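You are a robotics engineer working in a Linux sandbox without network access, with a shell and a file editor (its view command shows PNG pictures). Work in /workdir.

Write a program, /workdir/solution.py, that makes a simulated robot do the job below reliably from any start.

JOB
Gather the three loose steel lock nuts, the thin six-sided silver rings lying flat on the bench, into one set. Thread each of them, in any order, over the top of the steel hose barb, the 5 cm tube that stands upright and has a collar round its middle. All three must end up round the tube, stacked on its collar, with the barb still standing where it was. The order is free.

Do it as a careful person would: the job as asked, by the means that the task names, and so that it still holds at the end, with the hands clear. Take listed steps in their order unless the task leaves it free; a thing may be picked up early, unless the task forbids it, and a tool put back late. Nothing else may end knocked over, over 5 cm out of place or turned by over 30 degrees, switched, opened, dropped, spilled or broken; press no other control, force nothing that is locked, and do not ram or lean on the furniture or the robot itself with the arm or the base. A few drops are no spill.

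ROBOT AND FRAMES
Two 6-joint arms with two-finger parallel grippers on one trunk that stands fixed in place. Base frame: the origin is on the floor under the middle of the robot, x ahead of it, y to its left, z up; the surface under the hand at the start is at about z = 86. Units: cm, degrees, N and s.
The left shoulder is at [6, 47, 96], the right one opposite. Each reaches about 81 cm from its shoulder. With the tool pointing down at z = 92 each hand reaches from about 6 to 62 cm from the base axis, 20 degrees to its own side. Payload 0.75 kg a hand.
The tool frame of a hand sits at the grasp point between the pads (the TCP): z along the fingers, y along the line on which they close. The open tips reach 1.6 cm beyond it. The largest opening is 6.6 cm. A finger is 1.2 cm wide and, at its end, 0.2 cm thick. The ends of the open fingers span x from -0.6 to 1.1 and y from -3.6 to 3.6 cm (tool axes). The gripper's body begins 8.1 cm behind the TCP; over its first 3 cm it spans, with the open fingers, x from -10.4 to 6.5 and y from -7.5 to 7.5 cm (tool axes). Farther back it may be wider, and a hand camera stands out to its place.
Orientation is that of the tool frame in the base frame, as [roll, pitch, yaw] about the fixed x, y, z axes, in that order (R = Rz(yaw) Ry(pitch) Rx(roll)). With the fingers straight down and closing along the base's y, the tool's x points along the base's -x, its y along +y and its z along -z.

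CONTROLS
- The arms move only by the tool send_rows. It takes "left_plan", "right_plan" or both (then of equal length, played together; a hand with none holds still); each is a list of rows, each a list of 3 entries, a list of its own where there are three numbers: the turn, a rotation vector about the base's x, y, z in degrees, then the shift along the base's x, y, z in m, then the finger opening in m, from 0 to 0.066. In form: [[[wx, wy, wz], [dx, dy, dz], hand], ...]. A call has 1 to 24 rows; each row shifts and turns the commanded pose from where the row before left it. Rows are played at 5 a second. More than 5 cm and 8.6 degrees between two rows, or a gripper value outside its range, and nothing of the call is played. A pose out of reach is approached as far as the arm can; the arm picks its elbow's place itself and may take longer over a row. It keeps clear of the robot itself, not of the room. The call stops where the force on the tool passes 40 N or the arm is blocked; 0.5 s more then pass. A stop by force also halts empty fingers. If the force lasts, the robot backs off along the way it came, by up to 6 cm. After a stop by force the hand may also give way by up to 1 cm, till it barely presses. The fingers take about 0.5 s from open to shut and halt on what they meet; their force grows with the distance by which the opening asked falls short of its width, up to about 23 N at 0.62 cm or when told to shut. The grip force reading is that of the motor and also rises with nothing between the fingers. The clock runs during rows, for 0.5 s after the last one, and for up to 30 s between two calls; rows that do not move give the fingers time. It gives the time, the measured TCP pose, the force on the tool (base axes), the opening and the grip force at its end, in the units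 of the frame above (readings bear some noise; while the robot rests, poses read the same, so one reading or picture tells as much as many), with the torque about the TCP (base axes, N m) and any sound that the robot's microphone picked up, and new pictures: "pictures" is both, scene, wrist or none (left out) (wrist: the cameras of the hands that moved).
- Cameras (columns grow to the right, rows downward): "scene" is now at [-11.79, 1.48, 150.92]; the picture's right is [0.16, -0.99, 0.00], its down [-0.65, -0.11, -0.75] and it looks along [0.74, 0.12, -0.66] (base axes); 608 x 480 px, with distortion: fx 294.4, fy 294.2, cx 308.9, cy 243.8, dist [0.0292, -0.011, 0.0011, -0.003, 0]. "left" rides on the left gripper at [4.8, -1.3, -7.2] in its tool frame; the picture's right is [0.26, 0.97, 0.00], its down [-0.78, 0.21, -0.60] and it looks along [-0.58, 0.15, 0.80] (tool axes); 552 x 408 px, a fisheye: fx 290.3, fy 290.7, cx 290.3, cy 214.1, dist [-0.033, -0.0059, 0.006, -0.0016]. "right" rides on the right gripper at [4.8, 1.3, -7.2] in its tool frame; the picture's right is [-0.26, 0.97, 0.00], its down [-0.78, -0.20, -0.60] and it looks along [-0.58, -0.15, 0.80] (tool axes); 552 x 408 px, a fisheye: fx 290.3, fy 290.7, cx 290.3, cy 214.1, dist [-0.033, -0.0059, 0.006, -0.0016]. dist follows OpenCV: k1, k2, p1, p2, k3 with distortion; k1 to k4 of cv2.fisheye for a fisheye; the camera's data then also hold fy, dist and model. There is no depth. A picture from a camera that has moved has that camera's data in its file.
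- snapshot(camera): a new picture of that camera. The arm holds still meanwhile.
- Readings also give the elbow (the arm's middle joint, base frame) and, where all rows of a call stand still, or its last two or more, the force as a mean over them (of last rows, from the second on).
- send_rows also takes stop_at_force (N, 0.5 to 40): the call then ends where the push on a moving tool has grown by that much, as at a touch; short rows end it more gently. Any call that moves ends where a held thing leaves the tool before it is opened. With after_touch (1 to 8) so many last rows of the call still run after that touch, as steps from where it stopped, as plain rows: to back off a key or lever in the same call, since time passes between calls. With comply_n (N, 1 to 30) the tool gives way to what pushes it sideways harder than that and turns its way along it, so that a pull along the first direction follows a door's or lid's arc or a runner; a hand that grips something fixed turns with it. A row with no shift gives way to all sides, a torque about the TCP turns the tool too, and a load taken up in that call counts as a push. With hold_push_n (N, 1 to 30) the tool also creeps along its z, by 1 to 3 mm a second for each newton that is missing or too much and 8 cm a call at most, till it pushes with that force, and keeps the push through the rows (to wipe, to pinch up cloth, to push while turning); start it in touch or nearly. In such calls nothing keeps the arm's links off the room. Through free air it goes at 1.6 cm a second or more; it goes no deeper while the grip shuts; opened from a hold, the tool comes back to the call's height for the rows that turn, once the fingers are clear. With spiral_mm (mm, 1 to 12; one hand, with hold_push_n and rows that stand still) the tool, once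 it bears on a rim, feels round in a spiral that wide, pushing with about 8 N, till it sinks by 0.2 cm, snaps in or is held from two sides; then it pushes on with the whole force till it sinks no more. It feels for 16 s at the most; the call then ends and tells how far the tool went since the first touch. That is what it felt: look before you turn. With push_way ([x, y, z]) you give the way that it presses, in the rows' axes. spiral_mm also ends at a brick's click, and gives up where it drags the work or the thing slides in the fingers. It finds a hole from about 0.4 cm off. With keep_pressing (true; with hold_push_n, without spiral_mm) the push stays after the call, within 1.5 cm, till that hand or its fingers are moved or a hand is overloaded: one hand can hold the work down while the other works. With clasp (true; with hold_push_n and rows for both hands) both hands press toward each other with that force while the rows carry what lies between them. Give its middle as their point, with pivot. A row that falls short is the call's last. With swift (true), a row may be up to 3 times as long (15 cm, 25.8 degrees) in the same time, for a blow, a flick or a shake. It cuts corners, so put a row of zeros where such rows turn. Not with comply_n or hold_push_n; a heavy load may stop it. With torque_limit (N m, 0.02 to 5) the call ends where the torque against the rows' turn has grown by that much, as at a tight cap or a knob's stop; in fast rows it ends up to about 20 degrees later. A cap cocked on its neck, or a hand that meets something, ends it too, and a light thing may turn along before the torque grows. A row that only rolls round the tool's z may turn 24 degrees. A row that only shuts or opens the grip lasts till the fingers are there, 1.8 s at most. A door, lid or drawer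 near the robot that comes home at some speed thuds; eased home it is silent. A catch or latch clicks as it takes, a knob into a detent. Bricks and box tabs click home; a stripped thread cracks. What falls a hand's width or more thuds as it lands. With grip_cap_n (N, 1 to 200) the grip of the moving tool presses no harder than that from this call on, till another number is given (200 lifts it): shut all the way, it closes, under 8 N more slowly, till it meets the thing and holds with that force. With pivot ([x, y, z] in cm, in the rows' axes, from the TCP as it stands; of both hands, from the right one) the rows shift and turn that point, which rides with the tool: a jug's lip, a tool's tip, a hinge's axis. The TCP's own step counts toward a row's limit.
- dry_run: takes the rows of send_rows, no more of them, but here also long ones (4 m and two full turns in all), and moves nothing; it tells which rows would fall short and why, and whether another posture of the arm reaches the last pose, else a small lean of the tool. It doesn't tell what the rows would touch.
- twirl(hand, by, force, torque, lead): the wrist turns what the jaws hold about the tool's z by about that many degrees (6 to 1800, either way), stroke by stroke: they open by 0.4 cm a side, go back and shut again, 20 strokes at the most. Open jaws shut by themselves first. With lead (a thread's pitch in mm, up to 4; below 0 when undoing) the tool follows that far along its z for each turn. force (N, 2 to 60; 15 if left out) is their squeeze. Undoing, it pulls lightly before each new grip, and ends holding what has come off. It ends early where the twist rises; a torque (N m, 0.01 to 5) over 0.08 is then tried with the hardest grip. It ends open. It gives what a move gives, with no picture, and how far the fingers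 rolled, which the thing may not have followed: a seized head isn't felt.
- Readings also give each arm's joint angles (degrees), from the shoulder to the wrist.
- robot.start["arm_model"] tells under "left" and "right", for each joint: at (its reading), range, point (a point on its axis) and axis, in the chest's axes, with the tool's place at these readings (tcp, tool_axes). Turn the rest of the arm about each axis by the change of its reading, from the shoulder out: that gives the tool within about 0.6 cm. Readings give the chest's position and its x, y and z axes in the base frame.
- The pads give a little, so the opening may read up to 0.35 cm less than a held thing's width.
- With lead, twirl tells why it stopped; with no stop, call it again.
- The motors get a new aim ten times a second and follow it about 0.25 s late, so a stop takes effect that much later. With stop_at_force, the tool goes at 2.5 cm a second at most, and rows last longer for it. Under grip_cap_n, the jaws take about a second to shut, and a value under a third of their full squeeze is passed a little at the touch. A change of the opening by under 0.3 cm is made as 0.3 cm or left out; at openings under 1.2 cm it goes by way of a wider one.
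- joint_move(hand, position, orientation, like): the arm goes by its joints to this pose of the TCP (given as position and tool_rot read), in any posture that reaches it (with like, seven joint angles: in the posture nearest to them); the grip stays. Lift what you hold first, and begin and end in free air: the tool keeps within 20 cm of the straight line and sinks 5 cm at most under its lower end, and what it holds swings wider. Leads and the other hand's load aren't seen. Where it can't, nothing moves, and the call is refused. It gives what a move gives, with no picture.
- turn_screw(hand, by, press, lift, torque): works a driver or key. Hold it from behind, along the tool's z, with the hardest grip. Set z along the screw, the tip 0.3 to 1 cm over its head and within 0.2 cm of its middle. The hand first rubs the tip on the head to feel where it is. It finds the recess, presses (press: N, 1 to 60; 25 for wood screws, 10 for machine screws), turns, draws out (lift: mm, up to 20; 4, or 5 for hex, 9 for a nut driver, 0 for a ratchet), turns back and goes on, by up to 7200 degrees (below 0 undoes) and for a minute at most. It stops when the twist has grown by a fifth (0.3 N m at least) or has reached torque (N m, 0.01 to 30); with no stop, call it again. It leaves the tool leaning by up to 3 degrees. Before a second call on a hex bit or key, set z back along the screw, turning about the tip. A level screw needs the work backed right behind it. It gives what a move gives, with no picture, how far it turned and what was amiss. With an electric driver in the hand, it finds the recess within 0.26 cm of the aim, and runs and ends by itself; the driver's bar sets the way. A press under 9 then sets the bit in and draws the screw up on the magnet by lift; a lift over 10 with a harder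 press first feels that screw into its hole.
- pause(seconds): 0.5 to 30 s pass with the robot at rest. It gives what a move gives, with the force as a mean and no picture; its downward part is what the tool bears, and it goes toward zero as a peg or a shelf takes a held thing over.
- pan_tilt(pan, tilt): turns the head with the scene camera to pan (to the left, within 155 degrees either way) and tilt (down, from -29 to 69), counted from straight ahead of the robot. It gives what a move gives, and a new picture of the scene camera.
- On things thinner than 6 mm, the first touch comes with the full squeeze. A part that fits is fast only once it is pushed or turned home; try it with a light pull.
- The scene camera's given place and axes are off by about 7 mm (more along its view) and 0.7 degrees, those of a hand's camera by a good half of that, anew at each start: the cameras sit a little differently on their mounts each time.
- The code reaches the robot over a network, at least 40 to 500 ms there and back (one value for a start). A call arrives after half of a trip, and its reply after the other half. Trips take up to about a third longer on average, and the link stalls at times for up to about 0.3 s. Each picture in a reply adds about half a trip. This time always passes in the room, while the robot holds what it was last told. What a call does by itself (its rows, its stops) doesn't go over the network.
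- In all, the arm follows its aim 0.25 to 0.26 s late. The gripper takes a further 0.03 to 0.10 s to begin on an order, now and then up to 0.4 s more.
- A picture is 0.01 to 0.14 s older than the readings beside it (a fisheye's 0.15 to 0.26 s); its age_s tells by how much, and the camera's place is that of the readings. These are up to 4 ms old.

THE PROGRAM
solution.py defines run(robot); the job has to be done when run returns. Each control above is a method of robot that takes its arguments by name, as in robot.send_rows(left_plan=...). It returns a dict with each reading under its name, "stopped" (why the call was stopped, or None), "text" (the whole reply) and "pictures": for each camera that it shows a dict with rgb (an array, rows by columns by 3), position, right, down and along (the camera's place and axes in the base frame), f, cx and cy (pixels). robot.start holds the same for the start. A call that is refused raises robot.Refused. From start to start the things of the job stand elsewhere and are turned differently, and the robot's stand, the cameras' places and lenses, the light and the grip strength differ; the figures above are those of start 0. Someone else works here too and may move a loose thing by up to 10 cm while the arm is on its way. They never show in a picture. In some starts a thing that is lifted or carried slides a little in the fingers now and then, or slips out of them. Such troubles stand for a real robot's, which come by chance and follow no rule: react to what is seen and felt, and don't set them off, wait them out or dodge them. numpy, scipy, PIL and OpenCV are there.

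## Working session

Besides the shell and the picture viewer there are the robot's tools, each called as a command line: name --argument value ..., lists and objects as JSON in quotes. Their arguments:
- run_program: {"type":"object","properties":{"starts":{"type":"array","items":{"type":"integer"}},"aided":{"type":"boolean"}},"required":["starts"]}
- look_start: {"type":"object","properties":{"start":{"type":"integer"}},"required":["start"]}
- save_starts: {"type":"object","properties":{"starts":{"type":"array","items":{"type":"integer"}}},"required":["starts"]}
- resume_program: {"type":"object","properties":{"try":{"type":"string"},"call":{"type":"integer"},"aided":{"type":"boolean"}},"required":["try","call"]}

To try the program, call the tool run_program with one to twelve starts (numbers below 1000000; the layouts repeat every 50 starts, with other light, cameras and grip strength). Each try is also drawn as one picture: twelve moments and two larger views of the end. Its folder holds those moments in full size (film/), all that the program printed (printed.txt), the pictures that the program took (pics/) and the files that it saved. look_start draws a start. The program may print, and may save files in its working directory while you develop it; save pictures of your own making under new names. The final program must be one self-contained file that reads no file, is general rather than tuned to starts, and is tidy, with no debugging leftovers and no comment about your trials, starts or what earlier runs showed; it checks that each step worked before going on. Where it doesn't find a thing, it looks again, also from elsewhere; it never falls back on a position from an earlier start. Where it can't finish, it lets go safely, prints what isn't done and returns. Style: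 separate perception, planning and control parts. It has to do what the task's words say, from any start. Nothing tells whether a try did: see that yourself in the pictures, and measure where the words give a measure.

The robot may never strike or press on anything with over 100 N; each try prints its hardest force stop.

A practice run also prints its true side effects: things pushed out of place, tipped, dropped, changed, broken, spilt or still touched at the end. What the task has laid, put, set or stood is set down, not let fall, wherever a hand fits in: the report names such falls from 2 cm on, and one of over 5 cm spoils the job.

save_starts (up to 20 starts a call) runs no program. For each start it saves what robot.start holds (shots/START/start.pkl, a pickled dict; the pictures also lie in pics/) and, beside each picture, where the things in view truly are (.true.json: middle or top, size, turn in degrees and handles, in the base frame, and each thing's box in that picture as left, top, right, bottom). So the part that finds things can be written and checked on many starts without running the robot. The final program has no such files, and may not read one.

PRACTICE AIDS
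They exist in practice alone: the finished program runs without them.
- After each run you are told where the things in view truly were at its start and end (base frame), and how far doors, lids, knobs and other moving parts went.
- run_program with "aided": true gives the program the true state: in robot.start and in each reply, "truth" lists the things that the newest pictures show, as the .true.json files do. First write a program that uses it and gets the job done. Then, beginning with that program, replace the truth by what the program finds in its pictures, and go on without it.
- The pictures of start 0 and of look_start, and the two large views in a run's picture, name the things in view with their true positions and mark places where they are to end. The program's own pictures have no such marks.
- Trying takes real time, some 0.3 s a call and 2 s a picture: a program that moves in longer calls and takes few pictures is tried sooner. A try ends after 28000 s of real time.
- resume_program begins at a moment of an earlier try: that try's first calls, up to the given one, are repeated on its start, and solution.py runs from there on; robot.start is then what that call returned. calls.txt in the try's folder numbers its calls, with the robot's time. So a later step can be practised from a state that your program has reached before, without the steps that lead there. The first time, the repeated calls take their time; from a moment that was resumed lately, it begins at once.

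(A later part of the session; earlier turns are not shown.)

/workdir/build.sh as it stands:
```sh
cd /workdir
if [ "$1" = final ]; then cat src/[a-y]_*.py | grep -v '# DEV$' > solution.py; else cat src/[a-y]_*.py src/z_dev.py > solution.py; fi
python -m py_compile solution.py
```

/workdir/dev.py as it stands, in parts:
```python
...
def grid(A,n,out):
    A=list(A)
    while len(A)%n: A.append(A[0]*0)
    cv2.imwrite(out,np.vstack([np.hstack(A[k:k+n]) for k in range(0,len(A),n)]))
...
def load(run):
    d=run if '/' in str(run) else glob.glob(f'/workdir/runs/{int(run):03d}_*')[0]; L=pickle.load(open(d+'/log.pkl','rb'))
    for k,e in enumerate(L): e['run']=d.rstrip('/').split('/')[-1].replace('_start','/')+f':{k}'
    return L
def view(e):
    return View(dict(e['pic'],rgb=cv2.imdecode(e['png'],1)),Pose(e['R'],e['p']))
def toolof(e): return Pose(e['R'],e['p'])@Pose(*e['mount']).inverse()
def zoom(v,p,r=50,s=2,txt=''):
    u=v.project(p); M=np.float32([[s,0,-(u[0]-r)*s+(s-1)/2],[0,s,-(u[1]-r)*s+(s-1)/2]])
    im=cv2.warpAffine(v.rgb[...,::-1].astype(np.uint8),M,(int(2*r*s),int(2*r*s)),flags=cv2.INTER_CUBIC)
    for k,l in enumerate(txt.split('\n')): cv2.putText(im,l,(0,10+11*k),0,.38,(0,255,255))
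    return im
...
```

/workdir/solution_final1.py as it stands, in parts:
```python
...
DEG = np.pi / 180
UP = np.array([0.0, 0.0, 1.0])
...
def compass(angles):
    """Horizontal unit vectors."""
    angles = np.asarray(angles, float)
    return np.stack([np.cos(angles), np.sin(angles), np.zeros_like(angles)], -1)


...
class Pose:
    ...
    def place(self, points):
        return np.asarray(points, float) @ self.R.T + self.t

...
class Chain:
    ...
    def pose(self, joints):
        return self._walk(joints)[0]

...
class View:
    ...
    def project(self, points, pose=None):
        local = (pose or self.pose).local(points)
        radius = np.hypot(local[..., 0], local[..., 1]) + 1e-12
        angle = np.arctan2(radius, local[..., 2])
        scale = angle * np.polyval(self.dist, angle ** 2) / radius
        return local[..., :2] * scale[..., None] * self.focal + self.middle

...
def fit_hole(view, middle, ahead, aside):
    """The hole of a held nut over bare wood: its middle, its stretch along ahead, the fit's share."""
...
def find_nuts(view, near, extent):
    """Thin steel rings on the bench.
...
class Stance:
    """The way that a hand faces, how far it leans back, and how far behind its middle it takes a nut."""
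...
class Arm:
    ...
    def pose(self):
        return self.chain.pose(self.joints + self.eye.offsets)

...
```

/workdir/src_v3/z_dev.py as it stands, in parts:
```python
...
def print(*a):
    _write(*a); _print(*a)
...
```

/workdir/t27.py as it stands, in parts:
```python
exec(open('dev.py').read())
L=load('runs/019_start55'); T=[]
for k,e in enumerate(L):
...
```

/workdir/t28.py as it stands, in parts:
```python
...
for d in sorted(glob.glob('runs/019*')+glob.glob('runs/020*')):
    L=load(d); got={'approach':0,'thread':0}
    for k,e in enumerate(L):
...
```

```bash
cd /workdir && for d in runs/022*; do echo == $d; grep "peek\|^roll\|Trying\|_gather" $d/notes.txt | sed 's/ q \[.*//; s/off \[.*w [0-9.]* //' | cut -c1-200; done
```

```text
== runs/022_start55
 123.6 r LOOK 21 _gather [('nut', 40.5, -24.3, 88.0, 0)]
roll 5 -42 [ 29. -18.  86.] 90 27.0 [array([ 40.,  -0., 127.,  33.,  40., 107.]), array([ 62.,  34.,  80., -19., 104., 154.]), array([ 64.,  43.,  68., -18., 106., 155.])]
 131.8 r _gather    tip [ 29.07 -17.94  90.03] miss [ 0.07  0.08 -0.04]
 132.5 r LOOK 22 _gather [('nut', 29.5, -18.1, 90.1, 0)]
 136.4 r _gather    tip [ 28.8  -17.78  89.62] miss [-0.2   0.16 -0.43]
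 137.8 r _gather    tip [ 29.06 -17.96  88.09] miss [ 0.06 -0.02 -0.16]
 139.2 r _gather    tip [ 28.85 -17.98  87.37] miss [-0.15 -0.03 -0.17]
   peek [ 28.84 -18.04  87.31] [([29.4, -18.1, 87.5], 69)] 1.77 5.7 [1.9, 1.8, 5.9]
 142.0 r _gather    tip [ 28.99 -16.9   87.12] miss [-0.01  0.05 -0.08]
   peek [ 28.99 -16.93  87.07] [([29.6, -17.0, 87.2], 69)] 1.77 5.7 [-7.7, -17.2, 0.6]
 144.6 r _gather    tip [ 28.94 -15.94  86.89] miss [-0.06  0.01  0.04]
   peek [ 28.94 -15.98  86.84] [([29.5, -16.0, 87.0], 69)] 1.77 5.9 [-8.3, -18.8, 1.6]
 147.4 r _gather    tip [ 29.01 -14.97  86.75] miss [ 0.01 -0.02  0.26]
   peek [ 29.01 -15.01  86.71] [([29.6, -15.1, 87.0], 97)] 1.77 5.9 [-8.4, -17.7, 5.4]
 150.2 r _gather    tip [ 29.   -13.94  86.5 ] miss [0.   0.01 0.36]
   peek [ 29.01 -13.98  86.46] [([29.6, -14.1, 87.0], 121)] 1.79 6.4 [-5.5, -16.3, 6.1]
   peek [ 28.98 -14.    86.49] [([29.5, -13.5, 86.2], 180)] 3.28 0.1 [2.4, 3.6, 0.3]
 191.2 r LOOK 27 _gather [('nut', 29.6, -13.5, 87.9, 180)]
 192.9 r _gather    tip [ 29.04 -14.13  89.14] miss [ 0.04 -0.1   0.08]
 193.7 r LOOK 28 _gather [('nut', 29.5, -14.2, 89.2, 180)]
 247.2 r LOOK 33 _gather []
roll 200 -42 [35. -2. 86.] 150 27.0 [array([47., 45., 55., 26., 88., 74.]), array([ 73.,  46.,  58., -41.,  87., 109.]), array([ 77.,  50.,  55., -40.,  89., 112.])]
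 264.3 r _gather    tip [34.95 -2.3  89.4 ] miss [-0.07 -0.29 -0.66]
 265.1 r LOOK 34 _gather []
Trying again: the right arm was stopped: stopped in row 10 (right hand): the held thing left the tool; the commanded pose is now the measured one.
 310.7 r LOOK 38 _gather []
roll 3 -35 [29.  2. 86.] 150 27.0 [array([54., 43., 58., 27., 83., 80.]), array([ 77.,  50.,  47., -33.,  94., 109.]), array([ 81.,  56.,  42., -32.,  96., 112.])]
 324.6 r _gather    tip [28.94  1.81 89.6 ] miss [-0.08 -0.18 -0.47]
 325.3 r LOOK 39 _gather []
 328.4 r _gather    tip [28.7   2.03 89.98] miss [-0.26  0.01 -0.07]
 329.8 r _gather    tip [28.96  2.14 88.38] miss [-0.    0.12  0.12]
 331.4 r _gather    tip [29.02  1.96 87.42] miss [ 0.06 -0.06 -0.13]
   peek [29.07  1.93 87.35] [] 1.77 4.4 [-2.8, -6.5, 3.4]
 334.2 r _gather    tip [28.14  2.58 87.16] miss [ 0.04  0.06 -0.04]
   peek [28.16  2.57 87.12] [] 1.77 4.4 [-4.4, -27.2, -0.9]
 337.0 r _gather    tip [27.25  3.15 86.93] miss [0.03 0.13 0.08]
   peek [27.28  3.14 86.88] [] 1.77 4.3 [-4.0, -28.1, 0.7]
 340.3 r _gather    tip [26.21  3.57 86.46] miss [-0.15  0.04 -0.04]
   peek [26.25  3.55 86.41] [] 1.63 2.2 [-4.2, -28.9, 0.9]
 342.9 r _gather    tip [26.08  3.8  86.41] miss [ 0.58 -0.22  0.26]
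   peek [26.12  3.78 86.36] [] 1.63 2.2 [1.2, -12.5, 6.1]
   peek [26.12  3.8  86.39] [] 3.3 0.1 [-0.1, -5.4, -1.1]
 385.7 r LOOK 44 _gather []
 387.4 r _gather    tip [25.58  4.12 89.11] miss [0.05 0.14 0.04]
 388.1 r LOOK 45 _gather []
== runs/022_start61
 131.0 r LOOK 21 _gather [('nut', 23.4, -20.0, 87.9, 1)]
roll 5 -42 [ 26. -22.  86.] 150 27.0 [array([ 35.,   8., 116.,  26.,  70.,  53.]), array([ 77.,   9., 122., -43.,  70., 130.]), array([ 83.,  14., 120., -41.,  71., 136.])]
 140.4 r _gather    tip [ 26.11 -22.2   89.84] miss [ 0.09 -0.19 -0.22]
 141.3 r LOOK 22 _gather [('nut', 25.9, -21.7, 89.8, 1)]
 145.0 r _gather    tip [ 25.93 -22.03  90.08] miss [-0.03 -0.05  0.03]
 146.4 r _gather    tip [ 25.89 -21.92  88.19] miss [-0.07  0.06 -0.05]
 148.1 r _gather    tip [ 25.89 -21.9   87.59] miss [-0.07  0.08  0.04]
   peek [ 25.93 -21.93  87.53] [([25.6, -21.3, 87.4], 69)] 1.73 6.8 [-0.6, 0.8, 5.9]
 150.8 r _gather    tip [ 25.14 -21.38  87.22] miss [0.05 0.1  0.03]
   peek [ 25.19 -21.38  87.19] [([24.8, -20.7, 87.0], 69)] 1.73 7.3 [-0.7, -11.0, 1.9]
 154.3 r _gather    tip [ 24.29 -20.78  87.09] miss [0.06 0.19 0.25]
   peek [ 24.33 -20.81  87.05] [([24.1, -20.3, 87.1], 99)] 1.75 5.8 [-0.1, -5.8, 4.4]
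   peek [ 23.43 -20.48  86.6 ] [([25.6, -19.9, 86.2], 180)] 3.28 0.0 [-0.3, -2.4, 1.2]
Trying again: the right arm was stopped: stopped in row 7 (right hand): the held thing left the tool; the commanded pose is now the measured one.
 195.1 l LOOK 26 _gather [('nut', 29.3, 4.7, 87.7, 0)]
roll 200 -42 [26.  6. 86.] -150 27.0 [array([52., 26., 88., 28., 73., 72.]), array([ 81.,  34.,  81., -39.,  85., 122.]), array([ 85.,  39.,  77., -37.,  86., 125.])]
 203.5 l _gather    tip [25.91  6.03 89.96] miss [-0.11  0.02 -0.11]
 204.3 l LOOK 27 _gather [('nut', 26.2, 6.3, 89.9, 0)]
 208.1 l _gather    tip [26.    5.9  90.11] miss [ 0.04 -0.07  0.07]
 209.5 l _gather    tip [25.82  6.02 88.19] miss [-0.13  0.05 -0.05]
 211.2 l _gather    tip [25.9   5.97 87.46] miss [-0.05 -0.01 -0.08]
   peek [25.94  6.   87.4 ] [([26.2, 6.2, 87.4], 70)] 1.72 25.2 [0.1, -2.1, 4.3]
 213.9 l _gather    tip [25.09  5.5  87.12] miss [ 0.01  0.03 -0.08]
   peek [25.1   5.52 87.05] [([25.3, 5.7, 87.1], 70)] 1.72 25.7 [-3.0, 15.7, 1.8]
 216.9 l _gather    tip [24.41  5.04 87.01] miss [0.18 0.07 0.16]
   peek [24.43  5.05 86.96] [([24.7, 5.2, 87.0], 70)] 1.72 25.3 [0.2, 16.6, 2.9]
 220.1 l _gather    tip [23.88  4.64 87.01] miss [0.52 0.16 0.51]
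   peek [23.9   4.64 86.96] [([24.1, 4.8, 87.0], 70)] 1.72 25.2 [1.2, 17.6, 6.2]
 223.4 l _gather    tip [23.09  4.04 86.95] miss [0.6  0.07 0.81]
   peek [23.13  4.05 86.91] [([23.4, 4.2, 87.0], 90)] 1.72 25.8 [1.3, 18.0, 7.0]
   peek [22.86  3.83 86.6 ] [([23.2, 4.7, 86.9], 90)] 3.21 0.1 [2.8, -0.7, 5.9]
Trying again: no nut lies where one was expected.
 266.6 l LOOK 32 _gather [('nut', 34.1, 7.9, 87.9, 0)]
roll 3 -35 [32. 14. 86.] -90 27.0 [array([ 42.,   8., 116.,  31.,  42., 111.]), array([ 60.,  39.,  67., -17., 104., 151.]), array([ 62.,  49.,  54., -16., 108., 151.])]
 276.5 l _gather    tip [32.01 14.08 89.94] miss [ 0.01  0.06 -0.13]
 277.3 l LOOK 33 _gather [('nut', 32.2, 14.4, 90.0, 0)]
 280.9 l _gather    tip [31.89 13.71 89.93] miss [-0.11 -0.25 -0.12]
 282.3 l _gather    tip [32.   13.84 88.2 ] miss [-0.   -0.11 -0.05]
 283.9 l _gather    tip [31.99 13.91 87.57] miss [-0.01 -0.04  0.02]
   peek [31.98 13.97 87.5 ] [([32.2, 14.2, 87.6], 62)] 1.79 4.6 [2.6, -1.4, 4.7]
 286.9 l _gather    tip [32.07 12.96 87.23] miss [0.07 0.   0.03]
   peek [32.07 12.98 87.18] [([32.3, 13.2, 87.3], 62)] 1.79 4.3 [-10.0, 19.3, -0.3]
 289.9 l _gather    tip [31.99 11.94 86.94] miss [-0.01 -0.01  0.09]
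   peek [31.99 11.97 86.89] [([32.2, 12.2, 87.0], 62)] 1.79 4.7 [-9.5, 19.9, -0.1]
 292.8 l _gather    tip [32.1  11.01 86.9 ] miss [0.1  0.05 0.4 ]
   peek [32.1  11.04 86.85] [([32.3, 11.3, 87.0], 73)] 1.79 4.4 [-9.8, 21.1, 3.1]
 296.0 l _gather    tip [32.1  10.03 86.52] miss [0.1  0.08 0.37]
   peek [32.1  10.07 86.47] [([32.3, 10.3, 87.0], 113)] 1.79 4.5 [-9.3, 20.8, 3.2]
   peek [32.1  10.08 86.46] [([32.3, 9.5, 86.2], 180)] 3.33 0.0 [1.1, -2.4, 1.8]
 335.1 l LOOK 38 _gather [('nut', 32.4, 9.5, 87.9, 180)]
 336.8 l _gather    tip [31.94 10.02 89.18] miss [-0.06 -0.    0.11]
 337.7 l LOOK 39 _gather [('nut', 32.1, 10.3, 89.2, 180)]
```

```bash
cd /workdir && cat > t29.py <<'EOF'
from dev import *
A=[]
for d in sys.argv[1:]:
    L=load(d)
    for k,e in enumerate(L):
        if e['who'] not in ('approach','_gather'): continue
        v=view(e); T=toolof(e); c=T.place(Stance(0).seat)
        N=sorted([t for t in e['truth'] if 'nut' in t['name']],key=lambda t:np.linalg.norm(t['centre']-c))
        if e['who']=='_gather': p=c+UP*.2
        else:
            if v.pose.t[2]>98: continue
            f=find_nuts(v,c,2.5)
            if not f: continue
            p=f[0].place+UP*.3
        im=zoom(v,p,38,2.6); im=(255*(im/255.)**0.7).astype(np.uint8)
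        cv2.putText(im,f"{e['run']} t{N[0]['tilt'] if N else '?'}",(2,12),0,.45,(0,255,255),1); A.append(im)
grid(A,8,'v/a.png'); print(len(A))
EOF
python t29.py runs/022*
```

```text
27
```

View /workdir/v/a.png

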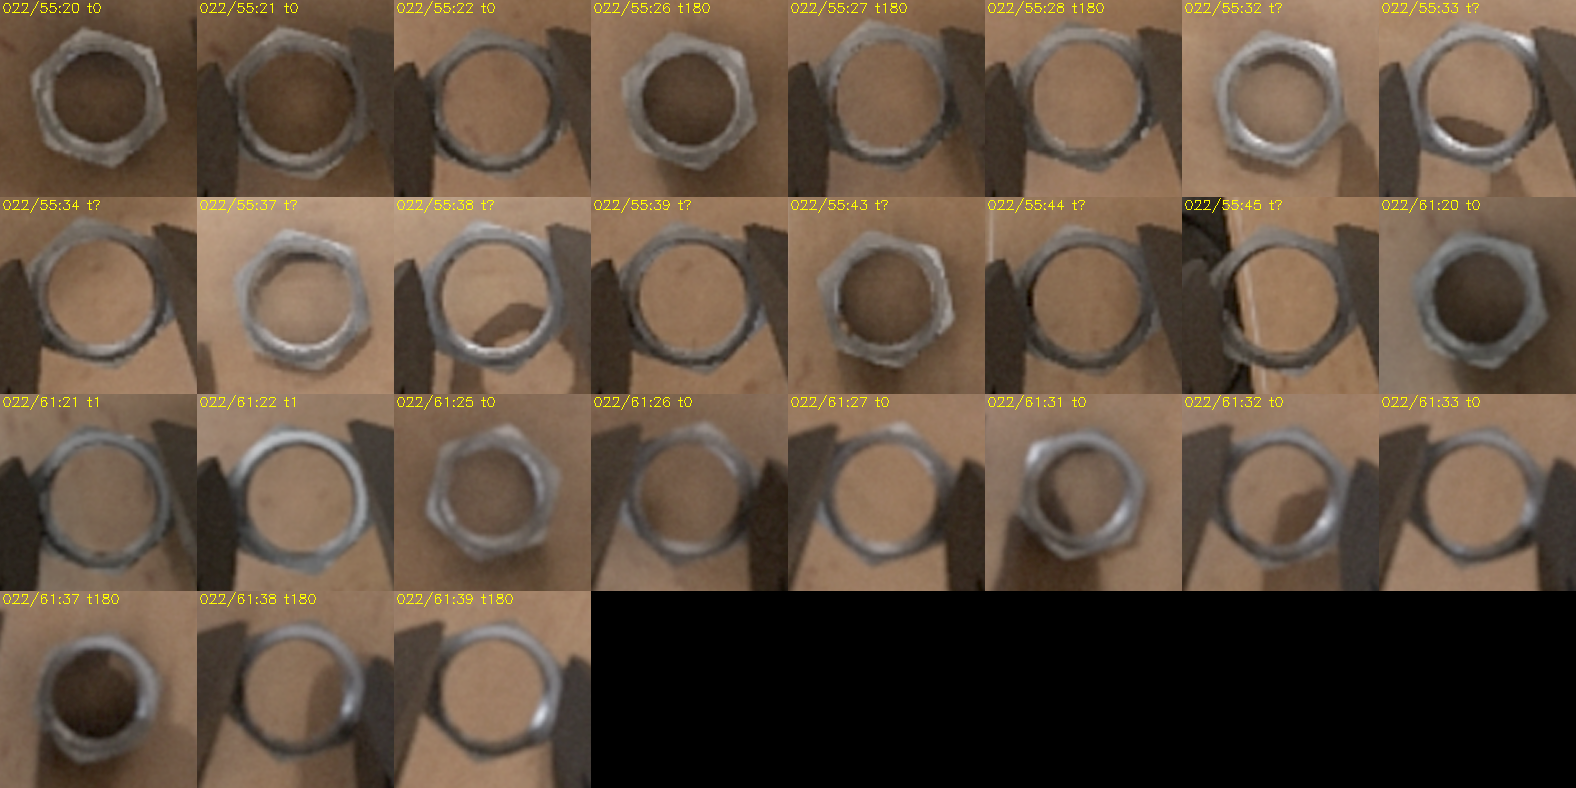

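```bash
cd /workdir && cat > t30.py <<'EOF'
from dev import *
def polar(v,c,head):
    r=np.arange(0.55,1.2,0.008); a=head+np.arange(0,360,0.4)*DEG
    P=c+r[:,None,None]*compass(a)[None]
    return map_coordinates(v.raw_light,[v.project(P)[...,1],v.project(P)[...,0]],order=3)
A=[]
def add(v,c,head,txt):
    m,_,sh=fit_hole(v,c,compass(head),compass(head+np.pi/2))
    p=polar(v,m,head); lo,hi=np.percentile(p[25:55],[1,99]); im=cv2.cvtColor((255*np.clip((p-lo+.1)/(hi-lo+.3),0,1)).astype(np.uint8),cv2.COLOR_GRAY2BGR)
    cv2.putText(im,txt,(2,12),0,.45,(0,0,255),1); A.append(im)
for d,ks in (('runs/019_start55',(21,22,39,40,49,50,29,30)),('runs/022_start55',(21,22,39,34,27,28,44,45)),('runs/022_start61',(26,27,32,33,38,39))):
    L=load(d)
    for k in ks:
        e=L[k]; v=view(e); T=toolof(e); c=T.place(Stance(0).seat)+UP*.2
        add(v,c,np.arctan2(T.R[1,0],T.R[0,0]),e['run']+(' FLIPPED' if (d[5:8],k) in[('019',29),('019',30)] or (d[5:8]=='022' and k in((27,28,44,45) if '55' in d else(38,39))) else ''))
grid(A,2,'v/a.png')
EOF
python t30.py
```

```text
(no output)
```

View /workdir/v/a.png

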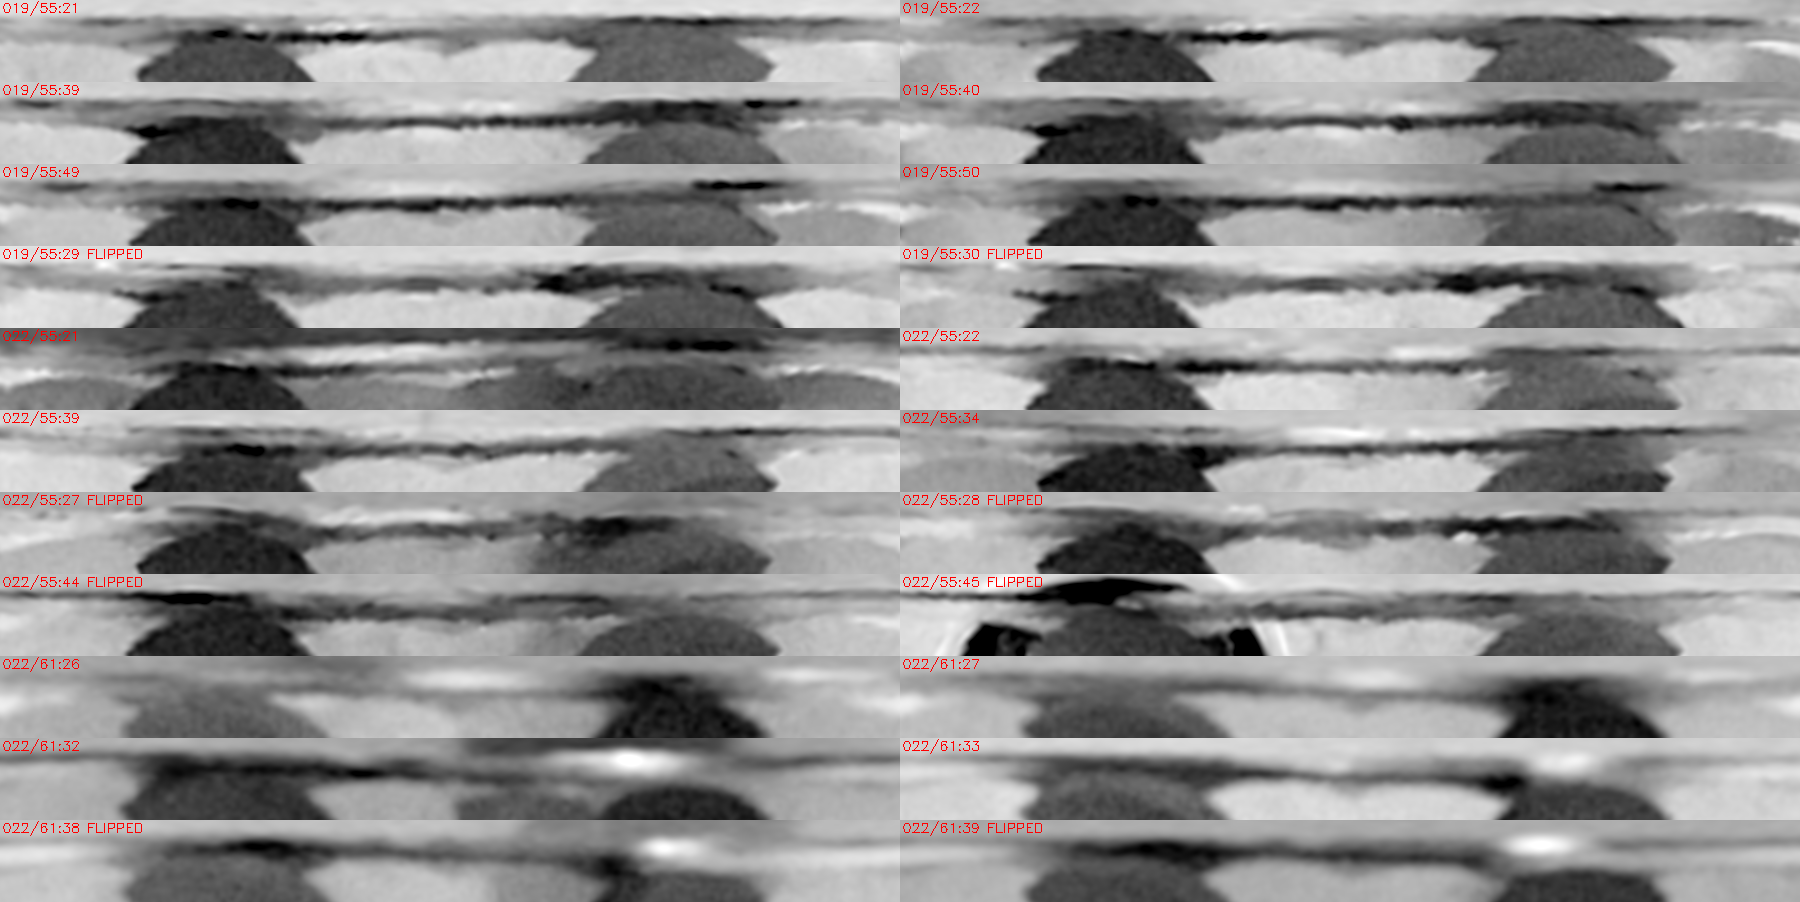

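```bash
cd /workdir && sh build.sh final && cmp solution.py solution_final1.py && cmp solution.py runs/021_start39/solution.py && python lint.py
```

```text
1340 lines
```

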